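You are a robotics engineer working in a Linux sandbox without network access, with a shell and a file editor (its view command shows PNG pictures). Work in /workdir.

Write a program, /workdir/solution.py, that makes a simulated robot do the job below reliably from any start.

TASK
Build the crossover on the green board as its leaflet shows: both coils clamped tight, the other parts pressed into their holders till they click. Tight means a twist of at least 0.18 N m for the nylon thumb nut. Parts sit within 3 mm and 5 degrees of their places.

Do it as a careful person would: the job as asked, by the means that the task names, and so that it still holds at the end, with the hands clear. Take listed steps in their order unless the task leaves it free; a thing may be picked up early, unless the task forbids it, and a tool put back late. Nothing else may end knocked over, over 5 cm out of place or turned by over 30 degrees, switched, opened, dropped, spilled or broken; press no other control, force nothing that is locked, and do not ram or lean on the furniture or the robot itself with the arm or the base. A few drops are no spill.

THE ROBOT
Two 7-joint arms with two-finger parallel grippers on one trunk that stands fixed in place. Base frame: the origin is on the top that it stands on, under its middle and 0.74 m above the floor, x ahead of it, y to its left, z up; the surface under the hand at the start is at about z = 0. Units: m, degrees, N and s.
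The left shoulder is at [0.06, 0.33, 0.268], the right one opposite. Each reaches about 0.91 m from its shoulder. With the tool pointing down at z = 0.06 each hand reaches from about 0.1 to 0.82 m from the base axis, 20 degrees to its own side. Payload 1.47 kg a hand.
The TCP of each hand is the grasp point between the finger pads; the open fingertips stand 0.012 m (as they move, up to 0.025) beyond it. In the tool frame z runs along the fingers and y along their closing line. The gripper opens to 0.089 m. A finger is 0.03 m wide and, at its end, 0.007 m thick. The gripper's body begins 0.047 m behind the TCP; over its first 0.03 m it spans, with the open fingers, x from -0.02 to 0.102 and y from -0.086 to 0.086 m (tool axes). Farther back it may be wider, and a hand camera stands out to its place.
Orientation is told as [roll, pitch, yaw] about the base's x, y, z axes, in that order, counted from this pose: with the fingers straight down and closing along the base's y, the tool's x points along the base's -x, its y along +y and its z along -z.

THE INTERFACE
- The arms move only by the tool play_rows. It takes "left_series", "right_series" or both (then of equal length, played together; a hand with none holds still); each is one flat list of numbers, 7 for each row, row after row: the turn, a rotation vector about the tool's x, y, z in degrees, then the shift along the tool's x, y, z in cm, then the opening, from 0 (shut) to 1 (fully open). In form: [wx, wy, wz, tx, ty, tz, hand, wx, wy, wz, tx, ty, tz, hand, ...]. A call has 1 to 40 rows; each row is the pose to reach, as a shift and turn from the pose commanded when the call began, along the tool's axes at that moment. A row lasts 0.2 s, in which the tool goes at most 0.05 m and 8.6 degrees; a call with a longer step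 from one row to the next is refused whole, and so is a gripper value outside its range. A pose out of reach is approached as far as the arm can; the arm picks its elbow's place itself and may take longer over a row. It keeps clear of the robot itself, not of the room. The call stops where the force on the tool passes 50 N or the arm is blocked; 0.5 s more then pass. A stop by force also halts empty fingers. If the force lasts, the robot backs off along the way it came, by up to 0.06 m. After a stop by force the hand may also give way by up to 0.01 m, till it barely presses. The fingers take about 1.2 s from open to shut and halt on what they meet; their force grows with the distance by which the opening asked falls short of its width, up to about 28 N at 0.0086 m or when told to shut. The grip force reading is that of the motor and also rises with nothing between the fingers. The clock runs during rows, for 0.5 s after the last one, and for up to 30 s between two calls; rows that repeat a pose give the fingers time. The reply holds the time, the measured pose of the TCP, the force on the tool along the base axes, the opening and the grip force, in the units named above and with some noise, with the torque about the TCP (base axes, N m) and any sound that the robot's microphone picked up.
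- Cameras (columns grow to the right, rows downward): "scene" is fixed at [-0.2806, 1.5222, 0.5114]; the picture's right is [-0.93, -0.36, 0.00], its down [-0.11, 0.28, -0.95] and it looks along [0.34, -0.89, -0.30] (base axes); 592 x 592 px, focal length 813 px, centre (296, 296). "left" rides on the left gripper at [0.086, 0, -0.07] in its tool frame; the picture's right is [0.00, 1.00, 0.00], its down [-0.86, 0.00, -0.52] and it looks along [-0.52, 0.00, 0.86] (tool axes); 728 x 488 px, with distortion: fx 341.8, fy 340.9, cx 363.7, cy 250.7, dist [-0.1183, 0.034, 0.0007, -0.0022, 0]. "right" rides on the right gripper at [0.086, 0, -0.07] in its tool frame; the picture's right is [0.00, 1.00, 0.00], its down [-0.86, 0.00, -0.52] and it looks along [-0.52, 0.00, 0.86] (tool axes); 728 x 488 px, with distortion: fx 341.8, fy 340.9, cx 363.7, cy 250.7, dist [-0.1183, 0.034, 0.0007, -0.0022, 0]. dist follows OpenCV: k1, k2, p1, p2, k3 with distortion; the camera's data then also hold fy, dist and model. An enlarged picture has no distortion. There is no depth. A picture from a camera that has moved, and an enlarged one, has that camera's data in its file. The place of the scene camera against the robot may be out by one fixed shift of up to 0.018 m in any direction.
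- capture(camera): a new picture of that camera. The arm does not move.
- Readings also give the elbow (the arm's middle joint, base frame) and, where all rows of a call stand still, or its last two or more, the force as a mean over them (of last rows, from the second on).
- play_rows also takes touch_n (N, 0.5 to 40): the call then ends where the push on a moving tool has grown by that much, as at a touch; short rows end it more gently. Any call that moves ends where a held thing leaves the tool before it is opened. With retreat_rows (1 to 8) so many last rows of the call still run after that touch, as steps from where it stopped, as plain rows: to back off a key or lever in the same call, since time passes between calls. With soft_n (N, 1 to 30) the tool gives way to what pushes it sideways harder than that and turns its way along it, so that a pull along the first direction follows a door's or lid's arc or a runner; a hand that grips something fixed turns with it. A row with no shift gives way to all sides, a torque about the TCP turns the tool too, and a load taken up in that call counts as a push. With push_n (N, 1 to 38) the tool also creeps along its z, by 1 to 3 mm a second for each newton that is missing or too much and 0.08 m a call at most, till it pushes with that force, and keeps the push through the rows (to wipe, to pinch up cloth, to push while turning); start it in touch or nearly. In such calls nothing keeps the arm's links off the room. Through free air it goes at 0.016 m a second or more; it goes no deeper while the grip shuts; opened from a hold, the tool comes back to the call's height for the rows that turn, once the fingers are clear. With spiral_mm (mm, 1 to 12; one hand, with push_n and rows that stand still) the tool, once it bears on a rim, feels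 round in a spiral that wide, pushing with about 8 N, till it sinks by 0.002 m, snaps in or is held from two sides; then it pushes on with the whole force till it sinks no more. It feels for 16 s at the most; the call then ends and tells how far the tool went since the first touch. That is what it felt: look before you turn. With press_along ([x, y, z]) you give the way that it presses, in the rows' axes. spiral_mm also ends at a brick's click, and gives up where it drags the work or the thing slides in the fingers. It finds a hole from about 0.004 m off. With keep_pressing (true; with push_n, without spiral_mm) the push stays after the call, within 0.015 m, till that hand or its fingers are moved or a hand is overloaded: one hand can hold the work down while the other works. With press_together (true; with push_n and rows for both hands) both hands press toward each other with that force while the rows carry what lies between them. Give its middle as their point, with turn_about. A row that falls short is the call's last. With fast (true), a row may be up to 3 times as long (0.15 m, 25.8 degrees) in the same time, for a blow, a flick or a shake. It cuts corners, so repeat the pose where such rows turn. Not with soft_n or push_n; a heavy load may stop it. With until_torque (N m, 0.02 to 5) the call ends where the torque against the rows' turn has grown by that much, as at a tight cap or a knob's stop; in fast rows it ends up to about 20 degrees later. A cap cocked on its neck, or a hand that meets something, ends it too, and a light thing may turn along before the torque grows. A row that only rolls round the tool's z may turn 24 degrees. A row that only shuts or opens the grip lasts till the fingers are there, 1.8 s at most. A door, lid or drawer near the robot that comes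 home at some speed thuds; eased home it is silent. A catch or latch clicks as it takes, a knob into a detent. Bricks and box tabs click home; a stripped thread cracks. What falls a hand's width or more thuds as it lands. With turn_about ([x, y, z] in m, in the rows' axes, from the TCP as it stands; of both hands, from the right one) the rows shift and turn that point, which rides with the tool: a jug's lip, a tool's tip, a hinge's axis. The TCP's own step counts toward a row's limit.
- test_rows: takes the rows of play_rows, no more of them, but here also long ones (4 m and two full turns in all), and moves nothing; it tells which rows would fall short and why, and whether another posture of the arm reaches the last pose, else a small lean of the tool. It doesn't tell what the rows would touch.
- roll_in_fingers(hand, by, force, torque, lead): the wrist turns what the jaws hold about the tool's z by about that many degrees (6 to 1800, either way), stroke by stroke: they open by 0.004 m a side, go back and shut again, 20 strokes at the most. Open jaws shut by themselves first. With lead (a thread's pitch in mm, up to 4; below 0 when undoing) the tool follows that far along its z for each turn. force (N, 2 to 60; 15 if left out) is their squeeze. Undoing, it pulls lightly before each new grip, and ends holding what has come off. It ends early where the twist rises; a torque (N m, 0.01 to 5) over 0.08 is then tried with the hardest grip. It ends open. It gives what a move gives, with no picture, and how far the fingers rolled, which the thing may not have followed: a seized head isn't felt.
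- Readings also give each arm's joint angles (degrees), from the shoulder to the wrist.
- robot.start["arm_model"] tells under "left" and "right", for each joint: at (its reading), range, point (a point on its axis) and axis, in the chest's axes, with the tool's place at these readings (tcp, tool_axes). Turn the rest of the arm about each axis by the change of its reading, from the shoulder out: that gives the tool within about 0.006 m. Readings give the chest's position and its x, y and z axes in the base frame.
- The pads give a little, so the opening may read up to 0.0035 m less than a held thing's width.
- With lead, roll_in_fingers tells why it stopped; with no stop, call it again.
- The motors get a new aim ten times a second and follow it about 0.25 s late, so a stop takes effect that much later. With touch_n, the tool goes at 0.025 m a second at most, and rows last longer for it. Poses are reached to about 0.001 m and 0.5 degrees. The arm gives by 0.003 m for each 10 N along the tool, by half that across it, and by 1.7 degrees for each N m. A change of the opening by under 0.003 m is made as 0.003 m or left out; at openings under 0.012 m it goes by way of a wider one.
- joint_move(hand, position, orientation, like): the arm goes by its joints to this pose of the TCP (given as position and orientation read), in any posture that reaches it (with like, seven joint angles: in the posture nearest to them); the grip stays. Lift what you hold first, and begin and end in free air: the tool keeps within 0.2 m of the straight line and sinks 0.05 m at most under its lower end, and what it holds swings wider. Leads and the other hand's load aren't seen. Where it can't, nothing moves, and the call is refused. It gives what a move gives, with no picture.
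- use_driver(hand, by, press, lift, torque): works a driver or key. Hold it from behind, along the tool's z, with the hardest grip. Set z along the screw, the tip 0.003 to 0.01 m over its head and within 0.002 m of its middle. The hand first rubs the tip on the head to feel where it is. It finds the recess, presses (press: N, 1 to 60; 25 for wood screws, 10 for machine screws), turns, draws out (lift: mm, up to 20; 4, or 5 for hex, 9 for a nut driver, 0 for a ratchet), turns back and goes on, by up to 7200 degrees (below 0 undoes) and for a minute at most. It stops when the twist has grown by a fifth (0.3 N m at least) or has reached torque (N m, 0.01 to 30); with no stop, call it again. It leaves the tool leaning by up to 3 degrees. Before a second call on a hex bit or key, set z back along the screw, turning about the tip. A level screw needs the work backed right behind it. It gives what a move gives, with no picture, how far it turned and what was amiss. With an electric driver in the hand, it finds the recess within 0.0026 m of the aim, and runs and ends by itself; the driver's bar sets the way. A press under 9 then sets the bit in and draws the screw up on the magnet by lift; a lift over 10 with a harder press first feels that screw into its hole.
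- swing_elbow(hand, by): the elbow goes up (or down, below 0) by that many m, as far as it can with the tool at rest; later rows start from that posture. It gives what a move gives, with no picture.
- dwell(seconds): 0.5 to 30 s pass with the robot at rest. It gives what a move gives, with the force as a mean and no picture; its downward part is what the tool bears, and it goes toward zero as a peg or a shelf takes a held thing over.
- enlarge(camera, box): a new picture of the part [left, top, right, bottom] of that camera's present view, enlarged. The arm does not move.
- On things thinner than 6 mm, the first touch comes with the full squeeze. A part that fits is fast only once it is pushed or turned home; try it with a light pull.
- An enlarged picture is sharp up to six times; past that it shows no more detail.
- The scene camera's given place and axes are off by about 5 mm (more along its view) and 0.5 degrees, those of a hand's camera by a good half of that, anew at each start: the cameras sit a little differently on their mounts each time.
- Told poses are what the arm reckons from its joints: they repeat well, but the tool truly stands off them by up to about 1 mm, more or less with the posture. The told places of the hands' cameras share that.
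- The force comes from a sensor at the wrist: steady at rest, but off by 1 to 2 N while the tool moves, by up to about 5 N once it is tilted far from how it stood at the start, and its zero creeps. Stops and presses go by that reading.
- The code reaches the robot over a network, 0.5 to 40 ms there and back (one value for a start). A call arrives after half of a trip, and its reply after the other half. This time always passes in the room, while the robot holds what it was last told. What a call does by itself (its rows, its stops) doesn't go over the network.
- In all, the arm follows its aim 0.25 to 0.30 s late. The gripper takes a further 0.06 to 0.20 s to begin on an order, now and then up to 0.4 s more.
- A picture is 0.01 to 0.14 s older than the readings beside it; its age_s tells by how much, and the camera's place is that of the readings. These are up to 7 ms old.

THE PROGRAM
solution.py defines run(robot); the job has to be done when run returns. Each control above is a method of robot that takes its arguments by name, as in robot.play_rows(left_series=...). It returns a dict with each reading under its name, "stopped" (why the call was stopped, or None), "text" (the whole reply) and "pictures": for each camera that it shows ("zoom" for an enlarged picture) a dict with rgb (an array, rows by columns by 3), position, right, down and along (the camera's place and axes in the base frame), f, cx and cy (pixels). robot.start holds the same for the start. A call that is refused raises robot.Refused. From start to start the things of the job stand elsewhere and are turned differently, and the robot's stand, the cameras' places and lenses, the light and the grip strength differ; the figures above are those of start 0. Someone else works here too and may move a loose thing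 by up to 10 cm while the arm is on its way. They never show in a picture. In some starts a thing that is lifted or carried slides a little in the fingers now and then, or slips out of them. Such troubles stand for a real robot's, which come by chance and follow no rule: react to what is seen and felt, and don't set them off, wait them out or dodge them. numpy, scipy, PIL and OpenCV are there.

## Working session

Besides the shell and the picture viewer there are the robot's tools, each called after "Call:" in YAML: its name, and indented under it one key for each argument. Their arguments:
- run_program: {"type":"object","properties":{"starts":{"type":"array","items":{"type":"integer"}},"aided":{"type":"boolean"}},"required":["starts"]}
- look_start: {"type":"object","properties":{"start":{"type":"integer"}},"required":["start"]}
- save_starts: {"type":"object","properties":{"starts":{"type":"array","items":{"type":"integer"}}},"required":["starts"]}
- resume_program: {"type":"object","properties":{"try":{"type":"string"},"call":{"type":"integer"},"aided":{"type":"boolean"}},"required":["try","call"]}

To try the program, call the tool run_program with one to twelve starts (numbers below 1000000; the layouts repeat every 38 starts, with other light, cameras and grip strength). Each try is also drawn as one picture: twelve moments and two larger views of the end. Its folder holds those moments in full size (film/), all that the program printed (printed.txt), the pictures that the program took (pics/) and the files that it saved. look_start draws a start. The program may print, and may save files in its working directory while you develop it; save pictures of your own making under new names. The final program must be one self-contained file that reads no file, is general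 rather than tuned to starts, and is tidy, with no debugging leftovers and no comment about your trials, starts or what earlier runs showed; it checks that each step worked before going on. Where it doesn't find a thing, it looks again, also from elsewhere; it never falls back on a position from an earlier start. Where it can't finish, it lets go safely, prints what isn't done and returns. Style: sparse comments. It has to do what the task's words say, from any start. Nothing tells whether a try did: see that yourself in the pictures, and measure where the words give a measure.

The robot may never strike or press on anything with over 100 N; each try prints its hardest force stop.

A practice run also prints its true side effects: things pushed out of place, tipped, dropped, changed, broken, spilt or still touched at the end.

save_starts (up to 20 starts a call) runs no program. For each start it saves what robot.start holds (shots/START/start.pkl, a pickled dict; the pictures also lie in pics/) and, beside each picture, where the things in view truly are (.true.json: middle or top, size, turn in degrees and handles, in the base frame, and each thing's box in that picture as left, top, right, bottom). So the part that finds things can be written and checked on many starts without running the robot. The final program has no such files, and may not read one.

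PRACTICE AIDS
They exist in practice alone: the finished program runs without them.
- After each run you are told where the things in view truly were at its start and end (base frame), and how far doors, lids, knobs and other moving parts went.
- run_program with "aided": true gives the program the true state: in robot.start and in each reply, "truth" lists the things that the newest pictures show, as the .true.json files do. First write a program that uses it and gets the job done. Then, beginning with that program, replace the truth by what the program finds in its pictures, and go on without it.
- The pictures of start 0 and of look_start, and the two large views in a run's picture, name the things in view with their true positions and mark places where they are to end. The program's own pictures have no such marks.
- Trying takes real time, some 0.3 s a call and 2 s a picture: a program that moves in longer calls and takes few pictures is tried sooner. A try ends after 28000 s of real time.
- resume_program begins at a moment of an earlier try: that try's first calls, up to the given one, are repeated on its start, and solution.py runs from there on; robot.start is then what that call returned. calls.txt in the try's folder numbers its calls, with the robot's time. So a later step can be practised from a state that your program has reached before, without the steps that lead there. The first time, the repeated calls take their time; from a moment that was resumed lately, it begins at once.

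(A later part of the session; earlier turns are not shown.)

View /workdir/runs/002_start1/pics/000_scene.png

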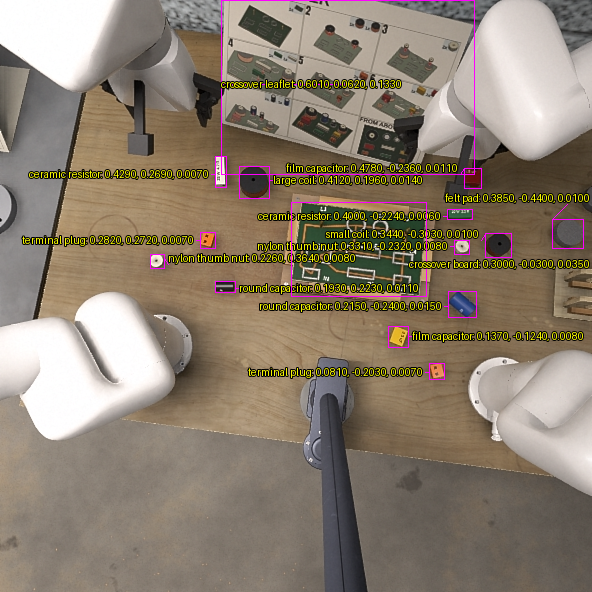

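View /workdir/runs/002_start1/pics/000_left.png

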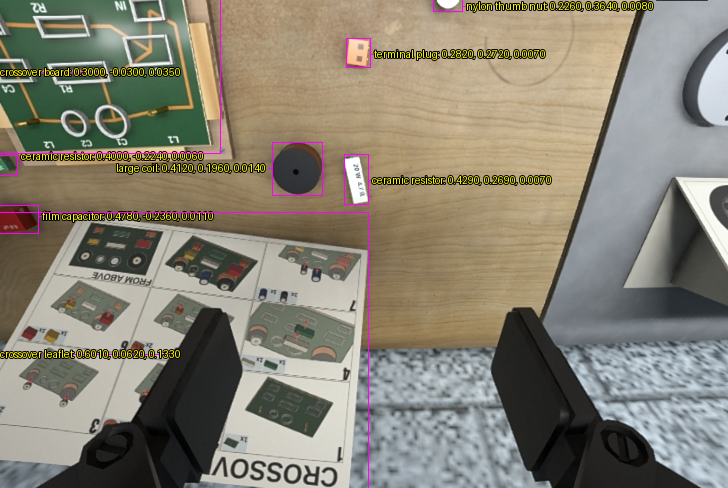

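View /workdir/runs/002_start1/pics/000_right.png

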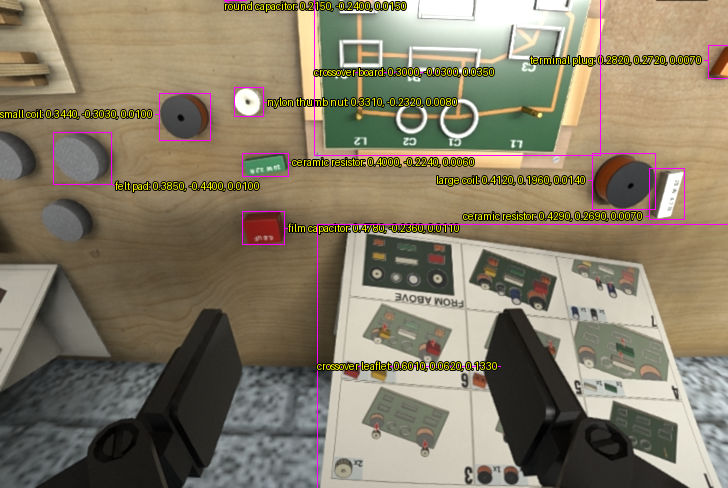

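```bash
cd /workdir; cat > tab.py <<'E'
import json,pickle,numpy as np
for s in range(38):
    d=pickle.load(open(f'shots/{s}/start.pkl','rb'))
    T={}
    th=json.load(open(f'shots/{s}/pics/000_scene.true.json'))['things']
    print('==',s,'L',d['left_position'],d['left_orientation'],'R',d['right_position'],d['right_orientation'],'cam',d['pictures']['scene']['position'],d['pictures']['scene']['f'], d['pictures']['scene']['rgb'].shape,d['pictures']['left']['rgb'].shape,d['pictures']['left']['f'], 'sh',d['arm_model']['left']['point'][0],d['arm_model']['right']['point'][0],d['chest position'])
    if s<8:
      for t in th: print('   ',t['name'],t['centre'],t['size'],t['yaw'],t['tilt'],t['foot_top_z'], {k:v for k,v in t.items() if k not in ('name','centre','size','yaw','tilt','foot_top_z','box')})
E
python3 tab.py
```

```text
== 0 L [0.0674, 0.7303, 0.295] [0.0, 0.0, 0.1] R [0.4568, 0.0758, 0.274] [0.0, -0.1, 0.1] cam [-0.2806  1.5222  0.5114] 813.3 (592, 592, 3) (488, 728, 3) 341.8 sh [0.06, 0.33, 0.0] [0.06, -0.33, 0.0] [0.0, 0.0, 0.268]
    large coil [0.378, 0.571, 0.014] [0.058, 0.058, 0.028] -75.0 0 [0.0, 0.028] {}
    small coil [0.304, 0.025, 0.01] [0.044, 0.044, 0.02] 157.0 0 [0.0, 0.02] {}
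    nylon thumb nut [0.383, 0.209, 0.008] [0.026, 0.026, 0.016] -150.0 0 [0.0, 0.016] {}
    nylon thumb nut [0.093, 0.57, 0.008] [0.026, 0.026, 0.016] 161.0 0 [0.0, 0.016] {}
    ceramic resistor [0.194, 0.613, 0.007] [0.06, 0.014, 0.019] -113.0 90 [0.0, 0.014] {}
    ceramic resistor [0.242, -0.095, 0.006] [0.046, 0.012, 0.018] -6.0 90 [0.0, 0.012] {}
    terminal plug [0.447, -0.103, 0.007] [0.026, 0.014, 0.022] 143.0 90 [0.0, 0.014] {}
    terminal plug [0.321, 0.453, 0.007] [0.026, 0.014, 0.022] -58.0 90 [0.0, 0.014] {}
    film capacitor [-0.039, 0.103, 0.011] [0.042, 0.022, 0.032] 139.0 90 [0.0, 0.022] {}
    film capacitor [0.4, 0.119, 0.008] [0.032, 0.016, 0.026] 94.0 90 [0.0, 0.016] {}
    round capacitor [0.027, 0.163, 0.015] [0.03, 0.03, 0.046] 19.0 90 [0.0, 0.03] {}
    round capacitor [0.246, 0.421, 0.011] [0.022, 0.022, 0.036] 140.0 90 [0.0, 0.022] {}
    crossover leaflet [0.536, 0.193, 0.133] [0.42, 0.193, 0.265] -88.0 0 [0.0, 0.265] {}
    crossover board [0.25, 0.22, 0.035] [0.25, 0.16, 0.046] -90.0 0 [0.012, 0.058] {}
    diaphragm [0.105, 0.98, 0.009] [0.058, 0.058, 0.018] 90.0 0 [0.0, 0.018] {}
    felt pad [0.335, -0.19, 0.01] [0.054, 0.054, 0.02] 90.0 0 [0.0, 0.02] {}
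== 1 L [0.369, 0.2801, 0.3569] [-0.1, 0.0, 0.1] R [0.3747, -0.1142, 0.309] [0.0, 0.0, 0.0] cam [0.0062 0.0602 1.0585] 534.7 (592, 592, 3) (488, 728, 3) 341.8 sh [0.06, 0.33, 0.0] [0.06, -0.33, 0.0] [0.0001, 0.0001, 0.2681]
    large coil [0.412, 0.196, 0.014] [0.058, 0.058, 0.028] 63.0 0 [0.0, 0.028] {}
    small coil [0.344, -0.303, 0.01] [0.044, 0.044, 0.02] 62.0 0 [0.0, 0.02] {}
    nylon thumb nut [0.331, -0.232, 0.008] [0.026, 0.026, 0.016] 147.0 0 [0.0, 0.016] {}
    nylon thumb nut [0.226, 0.364, 0.008] [0.026, 0.026, 0.016] -178.0 0 [0.0, 0.016] {}
    ceramic resistor [0.429, 0.269, 0.007] [0.06, 0.014, 0.019] -169.0 90 [0.0, 0.014] {}
    ceramic resistor [0.4, -0.224, 0.006] [0.046, 0.012, 0.018] 98.0 90 [0.0, 0.012] {}
    terminal plug [0.081, -0.203, 0.007] [0.026, 0.014, 0.022] -161.0 90 [0.0, 0.014] {}
    terminal plug [0.282, 0.272, 0.007] [0.026, 0.014, 0.022] 172.0 90 [0.0, 0.014] {}
    film capacitor [0.478, -0.236, 0.011] [0.042, 0.022, 0.032] 93.0 90 [0.0, 0.022] {}
    film capacitor [0.137, -0.124, 0.008] [0.032, 0.016, 0.026] -15.0 90 [0.0, 0.016] {}
    round capacitor [0.215, -0.24, 0.015] [0.03, 0.03, 0.046] -35.0 90 [0.0, 0.03] {}
    round capacitor [0.193, 0.223, 0.011] [0.022, 0.022, 0.036] 7.0 90 [0.0, 0.022] {}
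    crossover board [0.3, -0.03, 0.035] [0.25, 0.16, 0.046] -90.0 0 [0.012, 0.058] {}
    crossover leaflet [0.601, 0.062, 0.133] [0.42, 0.193, 0.265] -98.0 0 [0.0, 0.265] {}
    felt pad [0.385, -0.44, 0.01] [0.054, 0.054, 0.02] 90.0 0 [0.0, 0.02] {}
== 2 L [0.3763, 0.1099, 0.3349] [0.0, -0.1, 0.1] R [0.3532, -0.1694, 0.323] [0.0, 0.0, 0.1] cam [ 0.0558 -0.8559  0.6124] 557.0 (592, 592, 3) (488, 728, 3) 341.8 sh [0.06, 0.33, 0.0] [0.06, -0.33, 0.0] [0.0001, 0.0001, 0.268]
    large coil [0.174, 0.248, 0.014] [0.058, 0.058, 0.028] -115.0 0 [0.0, 0.028] {}
    small coil [0.348, -0.448, 0.01] [0.044, 0.044, 0.02] -163.0 0 [0.0, 0.02] {}
    nylon thumb nut [0.27, -0.362, 0.008] [0.026, 0.026, 0.016] -73.0 0 [0.0, 0.016] {}
    nylon thumb nut [0.283, 0.063, 0.008] [0.026, 0.026, 0.016] 100.0 0 [0.0, 0.016] {}
    ceramic resistor [0.456, 0.058, 0.007] [0.06, 0.014, 0.019] -177.0 90 [0.0, 0.014] {}
    ceramic resistor [0.434, -0.226, 0.006] [0.046, 0.012, 0.018] 89.0 90 [0.0, 0.012] {}
    terminal plug [0.181, -0.338, 0.007] [0.026, 0.014, 0.022] 46.0 90 [0.0, 0.014] {}
    terminal plug [0.43, -0.047, 0.007] [0.026, 0.014, 0.022] -56.0 90 [0.0, 0.014] {}
    film capacitor [0.466, -0.355, 0.011] [0.042, 0.022, 0.032] 54.0 90 [0.0, 0.022] {}
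    round capacitor [0.19, -0.441, 0.015] [0.03, 0.03, 0.046] 77.0 90 [0.0, 0.03] {}
    round capacitor [0.468, 0.132, 0.011] [0.022, 0.022, 0.036] -111.0 90 [0.0, 0.022] {}
    crossover board [0.3, -0.13, 0.035] [0.25, 0.16, 0.046] -90.0 0 [0.012, 0.058] {}
    crossover leaflet [0.621, -0.194, 0.133] [0.42, 0.193, 0.265] -88.0 0 [0.0, 0.265] {}
== 3 L [0.3834, 0.0792, 0.3381] [-0.1, 0.0, 0.1] R [0.4379, -0.2756, 0.2681] [0.0, 0.0, -0.1] cam [ 0.0473 -0.9728  0.3586] 741.8 (592, 592, 3) (488, 728, 3) 341.8 sh [0.06, 0.33, 0.0] [0.06, -0.33, 0.0] [-0.0002, -0.0, 0.268]
    large coil [0.361, 0.154, 0.014] [0.058, 0.058, 0.028] 71.0 0 [0.0, 0.028] {}
    small coil [0.371, -0.432, 0.01] [0.044, 0.044, 0.02] 152.0 0 [0.0, 0.02] {}
    nylon thumb nut [0.05, -0.418, 0.008] [0.026, 0.026, 0.016] -163.0 0 [0.0, 0.016] {}
    nylon thumb nut [0.237, -0.022, 0.008] [0.026, 0.026, 0.016] 112.0 0 [0.0, 0.016] {}
    ceramic resistor [0.474, 0.124, 0.007] [0.06, 0.014, 0.019] 57.0 90 [0.0, 0.014] {}
    ceramic resistor [0.156, -0.229, 0.006] [0.046, 0.012, 0.018] -166.0 90 [0.0, 0.012] {}
    terminal plug [0.414, -0.242, 0.007] [0.026, 0.014, 0.022] 92.0 90 [0.0, 0.014] {}
    terminal plug [0.353, -0.026, 0.007] [0.026, 0.014, 0.022] -8.0 90 [0.0, 0.014] {}
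    film capacitor [0.202, -0.432, 0.011] [0.042, 0.022, 0.032] -44.0 90 [0.0, 0.022] {}
    film capacitor [0.345, 0.029, 0.008] [0.032, 0.016, 0.026] -46.0 90 [0.0, 0.016] {}
    round capacitor [0.297, -0.506, 0.015] [0.03, 0.03, 0.046] -6.0 90 [0.0, 0.03] {}
    round capacitor [0.435, 0.022, 0.011] [0.022, 0.022, 0.036] 122.0 90 [0.0, 0.022] {}
    crossover leaflet [0.598, -0.262, 0.133] [0.42, 0.193, 0.265] -96.0 0 [0.0, 0.265] {}
    crossover board [0.3, -0.23, 0.035] [0.25, 0.16, 0.046] -90.0 0 [0.012, 0.058] {}
    felt pad [0.385, -0.64, 0.01] [0.054, 0.054, 0.02] 90.0 0 [0.0, 0.02] {}
== 4 L [0.448, 0.1153, 0.249] [0.1, 0.0, 0.0] R [0.4082, -0.2178, 0.3161] [0.0, 0.0, 0.0] cam [-0.1011 -0.2213  0.983 ] 732.1 (592, 592, 3) (488, 728, 3) 341.8 sh [0.06, 0.33, 0.0] [0.06, -0.33, 0.0] [-0.0, -0.0, 0.2679]
    large coil [0.264, 0.195, 0.014] [0.058, 0.058, 0.028] 175.0 0 [0.0, 0.028] {}
    small coil [0.427, -0.251, 0.01] [0.044, 0.044, 0.02] -167.0 0 [0.0, 0.02] {}
    nylon thumb nut [0.306, -0.263, 0.008] [0.026, 0.026, 0.016] -23.0 0 [0.0, 0.016] {}
    nylon thumb nut [0.419, -0.013, 0.008] [0.026, 0.026, 0.016] -167.0 0 [0.0, 0.016] {}
    ceramic resistor [0.149, 0.182, 0.007] [0.06, 0.014, 0.019] -41.0 90 [0.0, 0.014] {}
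    ceramic resistor [0.245, -0.349, 0.006] [0.046, 0.012, 0.018] -81.0 90 [0.0, 0.012] {}
    terminal plug [0.365, -0.273, 0.007] [0.026, 0.014, 0.022] -115.0 90 [0.0, 0.014] {}
    terminal plug [0.251, 0.282, 0.007] [0.026, 0.014, 0.022] 34.0 90 [0.0, 0.014] {}
    film capacitor [0.135, -0.21, 0.011] [0.042, 0.022, 0.032] 85.0 90 [0.0, 0.022] {}
    film capacitor [0.116, -0.017, 0.008] [0.032, 0.016, 0.026] 19.0 90 [0.0, 0.016] {}
    round capacitor [0.175, -0.098, 0.015] [0.03, 0.03, 0.046] -30.0 90 [0.0, 0.03] {}
    round capacitor [0.404, 0.219, 0.011] [0.022, 0.022, 0.036] -31.0 90 [0.0, 0.022] {}
    crossover leaflet [0.583, 0.065, 0.133] [0.42, 0.193, 0.265] -99.0 0 [0.0, 0.265] {}
    crossover board [0.3, -0.03, 0.035] [0.25, 0.16, 0.046] -90.0 0 [0.012, 0.058] {}
    felt pad [0.385, -0.44, 0.01] [0.054, 0.054, 0.02] 90.0 0 [0.0, 0.02] {}
    window brace [0.291, -0.485, 0.047] [0.103, 0.009, 0.076] -90.0 0 [0.009, 0.085] {}
== 5 L [0.4296, 0.1723, 0.2875] [0.0, 0.0, 0.1] R [0.3715, -0.1241, 0.3386] [0.0, 0.0, 0.0] cam [-0.0725  0.056   1.0724] 688.8 (592, 592, 3) (488, 728, 3) 341.8 sh [0.06, 0.33, 0.0] [0.06, -0.33, 0.0] [0.0002, -0.0, 0.2679]
    large coil [0.5, 0.151, 0.014] [0.058, 0.058, 0.028] -100.0 0 [0.0, 0.028] {}
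    small coil [0.427, -0.329, 0.01] [0.044, 0.044, 0.02] -84.0 0 [0.0, 0.02] {}
    nylon thumb nut [0.405, -0.459, 0.008] [0.026, 0.026, 0.016] -34.0 0 [0.0, 0.016] {}
    nylon thumb nut [0.21, 0.21, 0.008] [0.026, 0.026, 0.016] -162.0 0 [0.0, 0.016] {}
    ceramic resistor [0.314, 0.305, 0.007] [0.06, 0.014, 0.019] -67.0 90 [0.0, 0.014] {}
    ceramic resistor [0.206, -0.4, 0.006] [0.046, 0.012, 0.018] 114.0 90 [0.0, 0.012] {}
    terminal plug [0.422, -0.106, 0.007] [0.026, 0.014, 0.022] 82.0 90 [0.0, 0.014] {}
    terminal plug [0.369, 0.044, 0.007] [0.026, 0.014, 0.022] -114.0 90 [0.0, 0.014] {}
    film capacitor [0.347, -0.373, 0.011] [0.042, 0.022, 0.032] 131.0 90 [0.0, 0.022] {}
    film capacitor [0.082, -0.108, 0.008] [0.032, 0.016, 0.026] -92.0 90 [0.0, 0.016] {}
    round capacitor [0.424, -0.185, 0.015] [0.03, 0.03, 0.046] -15.0 90 [0.0, 0.03] {}
    round capacitor [0.19, 0.078, 0.011] [0.022, 0.022, 0.036] 74.0 90 [0.0, 0.022] {}
    crossover board [0.3, -0.13, 0.035] [0.25, 0.16, 0.046] -90.0 0 [0.012, 0.058] {}
    crossover leaflet [0.587, -0.261, 0.133] [0.42, 0.193, 0.265] -88.0 0 [0.0, 0.265] {}
== 6 L [0.3762, 0.2698, 0.3232] [0.0, -0.1, 0.0] R [0.3782, -0.1006, 0.2901] [0.0, 0.0, 0.1] cam [-0.1292  0.3992  0.8481] 551.4 (592, 592, 3) (488, 728, 3) 341.8 sh [0.06, 0.33, 0.0] [0.06, -0.33, 0.0] [-0.0001, 0.0, 0.2678]
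    large coil [0.43, 0.245, 0.014] [0.058, 0.058, 0.028] -61.0 0 [0.0, 0.028] {}
    small coil [0.212, -0.316, 0.01] [0.044, 0.044, 0.02] 28.0 0 [0.0, 0.02] {}
    nylon thumb nut [0.186, -0.23, 0.008] [0.026, 0.026, 0.016] 142.0 0 [0.0, 0.016] {}
    nylon thumb nut [0.29, 0.323, 0.008] [0.026, 0.026, 0.016] -44.0 0 [0.0, 0.016] {}
    ceramic resistor [0.258, 0.203, 0.007] [0.06, 0.014, 0.019] -80.0 90 [0.0, 0.014] {}
    ceramic resistor [0.431, -0.078, 0.006] [0.046, 0.012, 0.018] -54.0 90 [0.0, 0.012] {}
    terminal plug [0.436, -0.184, 0.007] [0.026, 0.014, 0.022] -50.0 90 [0.0, 0.014] {}
    terminal plug [0.09, 0.036, 0.007] [0.026, 0.014, 0.022] 18.0 90 [0.0, 0.014] {}
    film capacitor [0.086, -0.036, 0.011] [0.042, 0.022, 0.032] -24.0 90 [0.0, 0.022] {}
    film capacitor [0.143, -0.129, 0.008] [0.032, 0.016, 0.026] -91.0 90 [0.0, 0.016] {}
    round capacitor [0.426, 0.036, 0.015] [0.03, 0.03, 0.046] 96.0 90 [0.0, 0.03] {}
    crossover board [0.3, -0.03, 0.035] [0.25, 0.16, 0.046] -90.0 0 [0.012, 0.058] {}
    crossover leaflet [0.615, -0.119, 0.133] [0.42, 0.193, 0.265] -94.0 0 [0.0, 0.265] {}
    felt pad [0.385, -0.44, 0.01] [0.054, 0.054, 0.02] 90.0 0 [0.0, 0.02] {}
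== 7 L [0.4479, 0.1154, 0.2856] [0.0, 0.0, 0.0] R [0.3952, -0.2404, 0.2795] [0.0, 0.0, 0.1] cam [0.0619 0.1559 0.9867] 623.8 (592, 592, 3) (488, 728, 3) 341.8 sh [0.06, 0.33, 0.0] [0.06, -0.33, 0.0] [0.0001, -0.0, 0.2682]
    large coil [0.101, 0.065, 0.014] [0.058, 0.058, 0.028] 145.0 0 [0.0, 0.028] {}
    small coil [0.213, -0.451, 0.01] [0.044, 0.044, 0.02] 87.0 0 [0.0, 0.02] {}
    nylon thumb nut [0.331, -0.395, 0.008] [0.026, 0.026, 0.016] -131.0 0 [0.0, 0.016] {}
    nylon thumb nut [0.349, 0.145, 0.008] [0.026, 0.026, 0.016] -54.0 0 [0.0, 0.016] {}
    ceramic resistor [0.382, 0.066, 0.007] [0.06, 0.014, 0.019] 131.0 90 [0.0, 0.014] {}
    ceramic resistor [0.456, -0.338, 0.006] [0.046, 0.012, 0.018] 124.0 90 [0.0, 0.012] {}
    terminal plug [0.262, -0.386, 0.007] [0.026, 0.014, 0.022] -95.0 90 [0.0, 0.014] {}
    terminal plug [0.293, 0.191, 0.007] [0.026, 0.014, 0.022] -127.0 90 [0.0, 0.014] {}
    film capacitor [0.421, -0.199, 0.011] [0.042, 0.022, 0.032] 75.0 90 [0.0, 0.022] {}
    film capacitor [0.323, 0.027, 0.008] [0.032, 0.016, 0.026] -102.0 90 [0.0, 0.016] {}
    round capacitor [0.363, -0.463, 0.015] [0.03, 0.03, 0.046] -86.0 90 [0.0, 0.03] {}
    round capacitor [0.265, 0.082, 0.011] [0.022, 0.022, 0.036] 119.0 90 [0.0, 0.022] {}
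    crossover board [0.3, -0.18, 0.035] [0.25, 0.16, 0.046] -90.0 0 [0.012, 0.058] {}
    crossover leaflet [0.605, -0.122, 0.133] [0.42, 0.193, 0.265] -89.0 0 [0.0, 0.265] {}
    felt pad [0.385, -0.59, 0.01] [0.054, 0.054, 0.02] 90.0 0 [0.0, 0.02] {}
== 8 L [0.368, 0.1312, 0.3292] [0.0, 0.1, -0.1] R [0.3959, -0.2395, 0.3338] [0.0, 0.0, 0.1] cam [-0.006   0.1288  1.0051] 600.5 (592, 592, 3) (488, 728, 3) 341.8 sh [0.06, 0.33, 0.0] [0.06, -0.33, 0.0] [-0.0002, 0.0, 0.2679]
== 9 L [0.3515, 0.5437, 0.3493] [0.0, -0.1, 0.0] R [0.4621, 0.01, 0.3557] [-0.1, 0.0, 0.1] cam [-0.0209  1.1337  0.7681] 552.9 (592, 592, 3) (488, 728, 3) 341.8 sh [0.06, 0.33, 0.0] [0.06, -0.33, 0.0] [-0.0001, -0.0001, 0.2679]
== 10 L [0.3518, 0.1708, 0.3487] [0.1, -0.1, -0.1] R [0.4261, -0.1808, 0.2976] [0.0, 0.0, 0.0] cam [-0.0793 -0.2648  1.044 ] 589.5 (592, 592, 3) (488, 728, 3) 341.8 sh [0.06, 0.33, 0.0] [0.06, -0.33, 0.0] [-0.0002, -0.0001, 0.2681]
== 11 L [0.5002, 0.0889, 0.3226] [0.0, 0.0, -0.1] R [0.4314, -0.3954, 0.27] [-0.1, 0.0, -0.1] cam [-0.0227  0.101   1.0506] 665.6 (592, 592, 3) (488, 728, 3) 341.8 sh [0.06, 0.33, 0.0] [0.06, -0.33, 0.0] [-0.0, 0.0, 0.2682]
== 12 L [0.4627, -0.0034, 0.2627] [0.0, 0.0, 0.1] R [0.4524, -0.4882, 0.2787] [-0.3, 0.1, 0.0] cam [-0.0452  0.1059  1.0567] 452.8 (592, 592, 3) (488, 728, 3) 341.8 sh [0.06, 0.33, 0.0] [0.06, -0.33, 0.0] [-0.0002, 0.0, 0.2683]
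== 13 L [0.3729, 0.2743, 0.3214] [-0.1, 0.0, 0.0] R [0.3802, -0.092, 0.2899] [0.0, 0.1, 0.1] cam [-0.2369  0.0174  1.3476] 813.0 (592, 592, 3) (488, 728, 3) 341.8 sh [0.06, 0.33, 0.0] [0.06, -0.33, 0.0] [-0.0, 0.0, 0.268]
== 14 L [0.3715, 0.1248, 0.3146] [0.0, 0.0, 0.1] R [0.4903, -0.2795, 0.2489] [0.0, 0.0, -0.1] cam [ 0.0501 -0.1422  1.055 ] 556.0 (592, 592, 3) (488, 728, 3) 341.8 sh [0.06, 0.33, 0.0] [0.06, -0.33, 0.0] [-0.0, 0.0, 0.2679]
== 15 L [0.3996, 0.2332, 0.3328] [0.0, 0.0, 0.0] R [0.4441, -0.1312, 0.2481] [0.0, 0.0, 0.0] cam [ 9.000e-04 -7.830e-02  1.066e+00] 615.6 (592, 592, 3) (488, 728, 3) 341.8 sh [0.06, 0.33, 0.0] [0.06, -0.33, 0.0] [-0.0001, -0.0001, 0.2681]
== 16 L [0.4118, 0.4464, 0.285] [-0.1, 0.0, 0.0] R [0.4616, 0.0268, 0.3201] [0.0, -0.1, 0.2] cam [-0.0161 -0.0379  1.062 ] 541.8 (592, 592, 3) (488, 728, 3) 341.8 sh [0.06, 0.33, 0.0] [0.06, -0.33, 0.0] [0.0002, 0.0001, 0.2681]
== 17 L [0.3668, 0.2819, 0.3135] [0.0, 0.1, 0.1] R [0.3865, -0.0644, 0.3304] [0.1, -0.1, -0.1] cam [-0.0934 -0.0061  1.1006] 675.1 (592, 592, 3) (488, 728, 3) 341.8 sh [0.06, 0.33, 0.0] [0.06, -0.33, 0.0] [0.0, 0.0, 0.268]
== 18 L [0.3584, 0.2935, 0.344] [0.0, 0.1, 0.1] R [0.3903, -0.035, 0.3217] [-0.1, -0.1, 0.0] cam [-0.0464  0.1251  1.0268] 490.3 (592, 592, 3) (488, 728, 3) 341.8 sh [0.06, 0.33, 0.0] [0.06, -0.33, 0.0] [-0.0, 0.0, 0.268]
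== 19 L [0.3371, 0.5036, 0.3569] [0.0, 0.0, 0.0] R [0.4631, 0.0044, 0.3365] [0.0, 0.0, 0.1] cam [0.0852 0.1215 1.0501] 569.0 (592, 592, 3) (488, 728, 3) 341.8 sh [0.06, 0.33, 0.0] [0.06, -0.33, 0.0] [0.0, -0.0001, 0.2678]
== 20 L [0.4118, 0.5084, 0.2731] [0.0, 0.0, 0.0] R [0.3896, 0.0393, 0.3446] [0.0, 0.0, 0.0] cam [-0.0726  0.0678  1.1102] 693.7 (592, 592, 3) (488, 728, 3) 341.8 sh [0.06, 0.33, 0.0] [0.06, -0.33, 0.0] [-0.0001, 0.0, 0.2679]
== 21 L [0.4247, 0.4747, 0.3272] [0.0, 0.0, 0.0] R [0.5129, -0.0013, 0.254] [0.1, 0.0, 0.0] cam [-0.0158 -0.0438  1.1082] 686.8 (592, 592, 3) (488, 728, 3) 341.8 sh [0.06, 0.33, 0.0] [0.06, -0.33, 0.0] [0.0001, 0.0001, 0.2682]
== 22 L [0.4417, 0.1377, 0.2516] [0.0, 0.0, 0.0] R [0.3549, -0.1664, 0.3413] [-0.2, -0.1, 0.1] cam [-0.0044 -0.2082  0.9924] 573.5 (592, 592, 3) (488, 728, 3) 341.8 sh [0.06, 0.33, 0.0] [0.06, -0.33, 0.0] [-0.0001, -0.0, 0.268]
== 23 L [0.3584, 0.1597, 0.333] [0.0, 0.0, 0.2] R [0.3676, -0.135, 0.3249] [0.0, 0.0, 0.0] cam [-0.0298 -0.0586  1.0305] 592.9 (592, 592, 3) (488, 728, 3) 341.8 sh [0.06, 0.33, 0.0] [0.06, -0.33, 0.0] [0.0002, -0.0, 0.2682]
== 24 L [0.3252, 0.4064, 0.3562] [0.1, 0.2, -0.4] R [0.3864, 0.0651, 0.3439] [0.0, 0.0, 0.0] cam [-0.1358  0.2193  1.3253] 813.3 (592, 592, 3) (488, 728, 3) 341.8 sh [0.06, 0.33, 0.0] [0.06, -0.33, 0.0] [-0.0, 0.0, 0.2679]
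== 25 L [0.4502, 0.1082, 0.2685] [0.0, 0.0, 0.0] R [0.4643, -0.2831, 0.2583] [0.0, 0.0, 0.0] cam [ 0.0114 -0.2621  1.0275] 687.6 (592, 592, 3) (488, 728, 3) 341.8 sh [0.06, 0.33, 0.0] [0.06, -0.33, 0.0] [0.0001, -0.0001, 0.2681]
== 26 L [0.3863, 0.0663, 0.3475] [0.0, 0.0, 0.0] R [0.5528, -0.3458, 0.2504] [0.0, 0.0, 0.0] cam [-0.0684 -0.1568  1.0116] 585.7 (592, 592, 3) (488, 728, 3) 341.8 sh [0.06, 0.33, 0.0] [0.06, -0.33, 0.0] [-0.0001, 0.0002, 0.268]
== 27 L [0.425, 0.1831, 0.3065] [0.0, 0.1, 0.1] R [0.3711, -0.1271, 0.3139] [-0.2, 0.0, 0.0] cam [ 0.0025 -0.1879  0.9959] 586.7 (592, 592, 3) (488, 728, 3) 341.8 sh [0.06, 0.33, 0.0] [0.06, -0.33, 0.0] [-0.0001, -0.0, 0.2678]
== 28 L [0.3903, -0.0326, 0.3012] [0.0, 0.0, 0.0] R [0.2132, -0.7002, 0.2551] [0.0, 0.0, 0.0] cam [ 0.0402 -0.1981  1.0854] 620.4 (592, 592, 3) (488, 728, 3) 341.8 sh [0.06, 0.33, 0.0] [0.06, -0.33, 0.0] [-0.0, 0.0, 0.2682]
== 29 L [0.3755, 0.1106, 0.3409] [0.0, 0.0, 0.1] R [0.4101, -0.2147, 0.2983] [-0.1, 0.0, 0.0] cam [-0.0104  0.0163  0.9843] 631.1 (592, 592, 3) (488, 728, 3) 341.8 sh [0.06, 0.33, 0.0] [0.06, -0.33, 0.0] [0.0002, 0.0001, 0.2681]
== 30 L [0.3822, 0.0861, 0.3279] [0.0, 0.0, 0.1] R [0.4592, -0.3424, 0.272] [0.0, 0.0, 0.1] cam [-0.1175  0.0824  1.0595] 796.0 (592, 592, 3) (488, 728, 3) 341.8 sh [0.06, 0.33, 0.0] [0.06, -0.33, 0.0] [0.0001, 0.0, 0.268]
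== 31 L [0.0683, 0.73, 0.3521] [-0.2, 0.2, -0.1] R [0.4621, 0.0032, 0.2692] [0.0, 0.0, 0.1] cam [0.099  0.4229 1.0678] 522.1 (592, 592, 3) (488, 728, 3) 341.8 sh [0.06, 0.33, 0.0] [0.06, -0.33, 0.0] [0.0001, -0.0001, 0.2679]
== 32 L [0.3848, 0.2569, 0.3342] [0.0, 0.0, 0.0] R [0.3873, -0.0573, 0.3406] [0.0, 0.1, 0.0] cam [-0.0525  0.2342  0.9879] 556.6 (592, 592, 3) (488, 728, 3) 341.8 sh [0.06, 0.33, 0.0] [0.06, -0.33, 0.0] [0.0, 0.0, 0.268]
== 33 L [0.3567, 0.1624, 0.3253] [0.0, 0.1, 0.1] R [0.4281, -0.1758, 0.2775] [-0.1, 0.0, 0.1] cam [ 0.0494 -0.0799  1.0422] 647.4 (592, 592, 3) (488, 728, 3) 341.8 sh [0.06, 0.33, 0.0] [0.06, -0.33, 0.0] [-0.0, -0.0, 0.2678]
== 34 L [0.4, 0.2328, 0.3064] [0.0, 0.0, 0.1] R [0.3811, -0.0907, 0.2963] [0.1, 0.0, 0.0] cam [-0.0736  0.0193  1.0332] 617.9 (592, 592, 3) (488, 728, 3) 341.8 sh [0.06, 0.33, 0.0] [0.06, -0.33, 0.0] [0.0001, -0.0001, 0.2681]
== 35 L [0.3977, 0.4381, 0.2667] [-0.1, 0.1, 0.1] R [0.3865, 0.0647, 0.2897] [0.0, 0.0, 0.0] cam [0.0049 1.0219 0.6371] 503.8 (592, 592, 3) (488, 728, 3) 341.8 sh [0.06, 0.33, 0.0] [0.06, -0.33, 0.0] [0.0001, -0.0, 0.2679]
== 36 L [0.3899, -0.0343, 0.3085] [0.0, 0.0, 0.0] R [0.4083, -0.4297, 0.3362] [0.0, -0.1, 0.1] cam [-0.6051 -1.0172  0.6748] 674.7 (592, 592, 3) (488, 728, 3) 341.8 sh [0.06, 0.33, 0.0] [0.06, -0.33, 0.0] [-0.0001, -0.0001, 0.2681]
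== 37 L [0.4403, 0.4733, 0.2862] [0.0, 0.0, 0.0] R [0.5496, -0.3297, 0.2859] [0.0, 0.0, 0.1] cam [-0.2018 -0.0388  1.4778] 813.3 (592, 592, 3) (488, 728, 3) 341.8 sh [0.06, 0.33, 0.0] [0.06, -0.33, 0.0] [0.0001, 0.0001, 0.2682]
```

```bash
cd /workdir; mkdir -p view; cat > mont.py <<'E'
import pickle,numpy as np,cv2
for k in range(4):
    ims=[]
    for s in range(k*12,min(38,k*12+12)):
        d=pickle.load(open(f'shots/{s}/start.pkl','rb'))
        im=cv2.resize(d['pictures']['scene']['rgb'][:,:,::-1],(480,480)).copy()
        cv2.putText(im,str(s),(5,25),0,1,(0,0,255),2)
        ims.append(im)
    while len(ims)%4: ims.append(ims[0]*0)
    cv2.imwrite(f'view/m{k}.jpg',np.vstack([np.hstack(ims[i:i+4]) for i in range(0,len(ims),4)]))
E
python3 mont.py
```

```text
(no output)
```

View /workdir/view/m0.jpg

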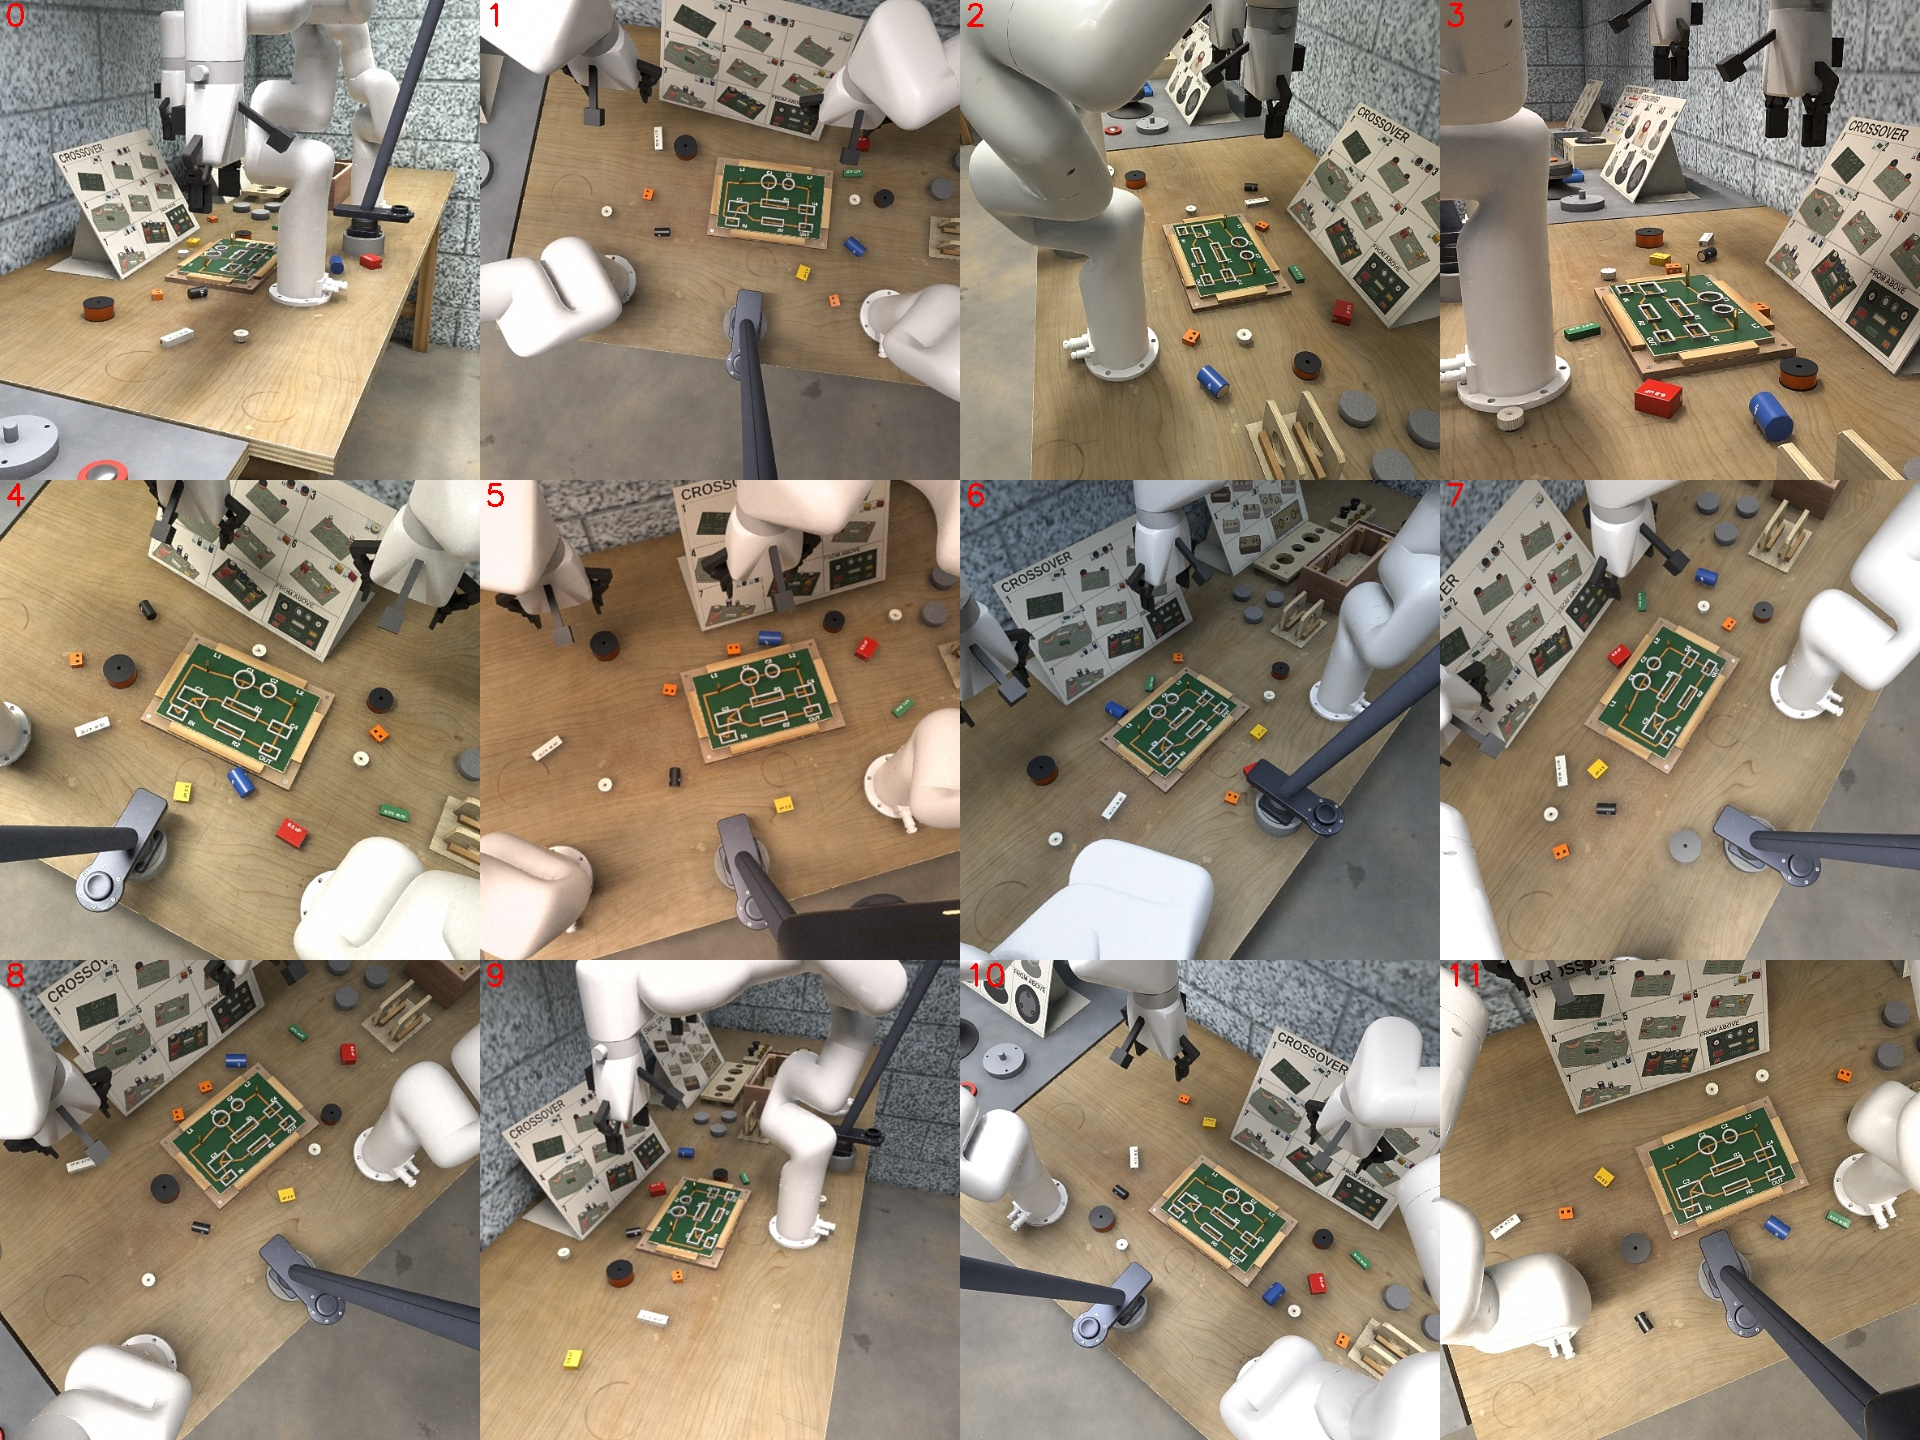

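```bash
cd /workdir; python3 -c "import matplotlib; print(matplotlib.__version__)"; pip list 2>/dev/null | head -60; cat > tab2.py <<'E'
import json,pickle,numpy as np
from collections import defaultdict
def things(s):
    out=[]
    for c in ('scene','left','right'):
        for t in json.load(open(f'shots/{s}/pics/000_{c}.true.json'))['things']:
            if not any(o['name']==t['name'] and o['centre']==t['centre'] for o in out): out.append(t)
    return out
if __name__=='__main__':
  D=defaultdict(list)
  for s in range(38):
    th=things(s)
    b=[t for t in th if t['name']=='crossover board'][0]
    l=[t for t in th if t['name']=='crossover leaflet']
    print(s,b['centre'],b['yaw'],[(x['centre'],x['yaw']) for x in l],len([t for t in th if t['name'].split()[-1] in('coil','nut','resistor','plug','capacitor')]),[(t['name'],t['centre'][:2]) for t in th if t['name'].split()[-1] not in('coil','nut','resistor','plug','capacitor','board','leaflet')])
    for t in th:
        D[(t['name'],tuple(t['size']))].append((s,t['centre'][0],t['centre'][1],t['centre'][1]-b['centre'][1],t['tilt'],t['centre'][2]))
  for k,v in D.items():
    v=np.array(v); print(k,len(v),v.min(0)[1:],v.max(0)[1:])
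E
python3 tab2.py
```

```text
0 [0.25, 0.22, 0.035] -90.0 [([0.536, 0.193, 0.133], -88.0)] 12 [('diaphragm', [0.105, 0.98]), ('felt pad', [0.335, -0.19])]
1 [0.3, -0.03, 0.035] -90.0 [([0.601, 0.062, 0.133], -98.0)] 12 [('felt pad', [0.385, -0.44])]
2 [0.3, -0.13, 0.035] -90.0 [([0.621, -0.194, 0.133], -88.0)] 11 []
3 [0.3, -0.23, 0.035] -90.0 [([0.598, -0.262, 0.133], -96.0)] 12 [('felt pad', [0.385, -0.64])]
4 [0.3, -0.03, 0.035] -90.0 [([0.583, 0.065, 0.133], -99.0)] 12 [('felt pad', [0.385, -0.44]), ('window brace', [0.291, -0.485])]
5 [0.3, -0.13, 0.035] -90.0 [([0.587, -0.261, 0.133], -88.0)] 12 []
6 [0.3, -0.03, 0.035] -90.0 [([0.615, -0.119, 0.133], -94.0)] 11 [('felt pad', [0.385, -0.44])]
7 [0.3, -0.18, 0.035] -90.0 [([0.605, -0.122, 0.133], -89.0)] 12 [('felt pad', [0.385, -0.59])]
8 [0.3, -0.13, 0.035] -90.0 [([0.597, -0.179, 0.133], -89.0)] 12 [('felt pad', [0.385, -0.54])]
9 [0.3, 0.37, 0.035] -90.0 [] 11 [('felt pad', [0.385, -0.04]), ('felt pad', [0.465, -0.095]), ('window brace', [0.291, -0.085]), ('felt pad', [0.38, -0.135])]
10 [0.3, -0.03, 0.035] -90.0 [([0.588, -0.116, 0.133], -87.0)] 12 [('felt pad', [0.385, -0.44]), ('window brace', [0.291, -0.485])]Traceback (most recent call last):
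  File "<string>", line 1, in <module>
    import matplotlib; print(matplotlib.__version__)
    ^^^^^^^^^^^^^^^^^
ModuleNotFoundError: No module named 'matplotlib'
Traceback (most recent call last):
  File "/workdir/tab2.py", line 13, in <module>
    b=[t for t in th if t['name']=='crossover board'][0]
      ~~~~~~~~~~~~~~~~~~~~~~~~~~~~~~~~~~~~~~~~~~~~~~~^^^
IndexError: list index out of range
```

```bash
cd /workdir; cat > solution.py <<'E'
import numpy as np
def run(robot):
    r=robot.start
    print([k for k in dir(robot) if not k.startswith('_')])
    for box in ([220,0,480,180],[280,190,440,310],[220,0,310,70],[300,10,390,80],[380,20,470,90],[220,40,310,110],[290,50,380,120],[360,60,450,130],[220,90,310,150],[290,100,370,165],[350,105,440,175]):
        r=robot.enlarge(camera='scene',box=box)
        print(r['text'], r['pictures']['zoom']['rgb'].shape, {k:v for k,v in r['pictures']['zoom'].items() if k!='rgb'})
    r=robot.enlarge(camera='right',box=[310,0,610,170])
    print(r['text'], r['pictures']['zoom']['rgb'].shape, {k:v for k,v in r['pictures']['zoom'].items() if k!='rgb'})
    r=robot.enlarge(camera='right',box=[330,220,480,320])
    r=robot.enlarge(camera='right',box=[450,230,600,330])
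    r=robot.enlarge(camera='right',box=[150,70,330,250])
    r=robot.enlarge(camera='left',box=[330,25,390,85])
    r=robot.enlarge(camera='left',box=[260,130,390,220])
    r=robot.play_rows(left_series=[0,0,0,0,0,-1,1])
    print(r['text'], r.keys(), r['pictures'].keys())
E
```

```text
(no output)
```

Call:
run_program:
  starts: [1]
  aided: true

```text
start 1: the program ran to its end; ended at 1 s after 18 calls; force stops 0; side effects: none; picture: runs/004_start1/film.png
truly, at the start (base frame, m): large coil middle [0.412, 0.196, 0.014], turned 63.0 degrees; small coil middle [0.344, -0.303, 0.01], turned 62.0 degrees; nylon thumb nut middle [0.331, -0.232, 0.008], turned 147.0 degrees; nylon thumb nut middle [0.226, 0.364, 0.008], turned -178.0 degrees; ceramic resistor middle [0.429, 0.269, 0.007], turned -169.0 degrees; ceramic resistor middle [0.4, -0.224, 0.006], turned 98.0 degrees; terminal plug middle [0.081, -0.203, 0.007], turned -161.0 degrees; terminal plug middle [0.282, 0.272, 0.007], turned 172.0 degrees; film capacitor middle [0.478, -0.236, 0.011], turned 93.0 degrees; film capacitor middle [0.137, -0.124, 0.008], turned -15.0 degrees; round capacitor middle [0.215, -0.24, 0.015], turned -35.0 degrees; round capacitor middle [0.193, 0.223, 0.011], turned 7.0 degrees; crossover board middle [0.3, -0.03, 0.035], turned -90.0 degrees; crossover leaflet middle [0.601, 0.062, 0.133], turned -98.0 degrees; felt pad middle [0.385, -0.44, 0.01], turned 90.0 degrees
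truly, at the end (base frame, m): large coil middle [0.412, 0.196, 0.014], turned 63.0 degrees; small coil middle [0.344, -0.303, 0.01], turned 62.0 degrees; nylon thumb nut middle [0.331, -0.232, 0.008], turned 147.0 degrees; nylon thumb nut middle [0.226, 0.364, 0.008], turned -178.0 degrees; ceramic resistor middle [0.429, 0.269, 0.007], turned -169.0 degrees; ceramic resistor middle [0.4, -0.224, 0.006], turned 98.0 degrees; terminal plug middle [0.081, -0.203, 0.007], turned -161.0 degrees; terminal plug middle [0.282, 0.272, 0.007], turned 172.0 degrees; film capacitor middle [0.478, -0.236, 0.011], turned 93.0 degrees; film capacitor middle [0.137, -0.124, 0.008], turned -15.0 degrees; round capacitor middle [0.215, -0.24, 0.015], turned -35.0 degrees; round capacitor middle [0.193, 0.223, 0.011], turned 7.0 degrees; crossover board middle [0.3, -0.03, 0.035], turned -90.0 degrees; crossover leaflet middle [0.601, 0.062, 0.133], turned -98.0 degrees; felt pad middle [0.385, -0.44, 0.01], turned 90.0 degrees
0.1788,  0.0235, -0.9836]), 'f': 3517.0, 'cx': -421.0, 'cy': 1618.1, 'age_s': 0.086}
6.58 times; it has an f, cx and cy of its own (592, 592, 3) {'position': array([0.0062, 0.0602, 1.0585]), 'right': array([ 0.1305, -0.9914,  0.    ]), 'down': array([-0.9752, -0.1284, -0.1803]), 'along': array([ 0.1788,  0.0235, -0.9836]), 'f': 3517.0, 'cx': 499.9, 'cy': 1453.7, 'age_s': 0.059}
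7.40 times; it has an f, cx and cy of its own (592, 592, 3) {'position': array([0.0062, 0.0602, 1.0585]), 'right': array([ 0.1305, -0.9914,  0.    ]), 'down': array([-0.9752, -0.1284, -0.1803]), 'along': array([ 0.1788,  0.0235, -0.9836]), 'f': 3956.6, 'cx': 44.4, 'cy': 1505.9, 'age_s': 0.099}
6.58 times; it has an f, cx and cy of its own (592, 592, 3) {'position': array([0.0062, 0.0602, 1.0585]), 'right': array([ 0.1305, -0.9914,  0.    ]), 'down': array([-0.9752, -0.1284, -0.1803]), 'along': array([ 0.1788,  0.0235, -0.9836]), 'f': 3517.0, 'cx': -355.2, 'cy': 1322.1, 'age_s': 0.062}
2.19 times; it has an f, cx and cy of its own (485, 728, 3) {'position': array([ 0.2904, -0.1144,  0.379 ]), 'right': array([8.e-04, 1.e+00, 8.e-04]), 'down': array([ 0.8565, -0.0011,  0.5161]), 'along': array([ 5.161e-01,  2.000e-04, -8.565e-01]), 'f': 749.3, 'cx': 124.4, 'cy': 618.5, 'age_s': 0.022}
t: 1.4
left_position: [0.3692, 0.28, 0.3666]
left_orientation: [-0.1, 0.0, 0.1]
left_contact_force: [-0.1, 0.3, -0.1]
left_moment: [-0.03, -0.01, 0.0]
left_grip_width: 0.0888
left_grip_force: 0.1
left_joint angles: [52.4, -37.7, -28.6, 122.2, -17.0, 91.9, -151.4]
left_elbow: [-0.0068, 0.4591, 0.5279]
right_position: [0.3747, -0.1142, 0.309]
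right_orientation: [0.0, 0.0, 0.0]
right_contact_force: [0.1, -0.1, -0.1]
right_moment: [0.02, 0.01, 0.0]
right_grip_width: 0.0888
right_grip_force: 0.0
right_joint angles: [50.6, -19.6, -13.7, 122.7, -4.7, 76.4, -141.2]
right_elbow: [0.038, -0.377, 0.5609]
left joints allow a turn about the tool's z of: [90.0, -360.0]
chest position: [0.0001, 0.0001, 0.2681]
chest axes: [[1.0, 0.0, 0.0], [0.0, 1.0, 0.0], [0.0, 0.0, 1.0]] dict_keys(['stopped', 'text', 't', 'left_position', 'left_orientation', 'left_contact_force', 'left_moment', 'left_grip_width', 'left_grip_force', 'left_joint angles', 'left_elbow', 'right_position', 'right_orientation', 'right_contact_force', 'right_moment', 'right_grip_width', 'right_grip_force', 'right_joint angles', 'right_elbow', "left joints allow a turn about the tool's z of", 'chest position', 'chest axes', 'truth', 'pictures']) dict_keys([])
```

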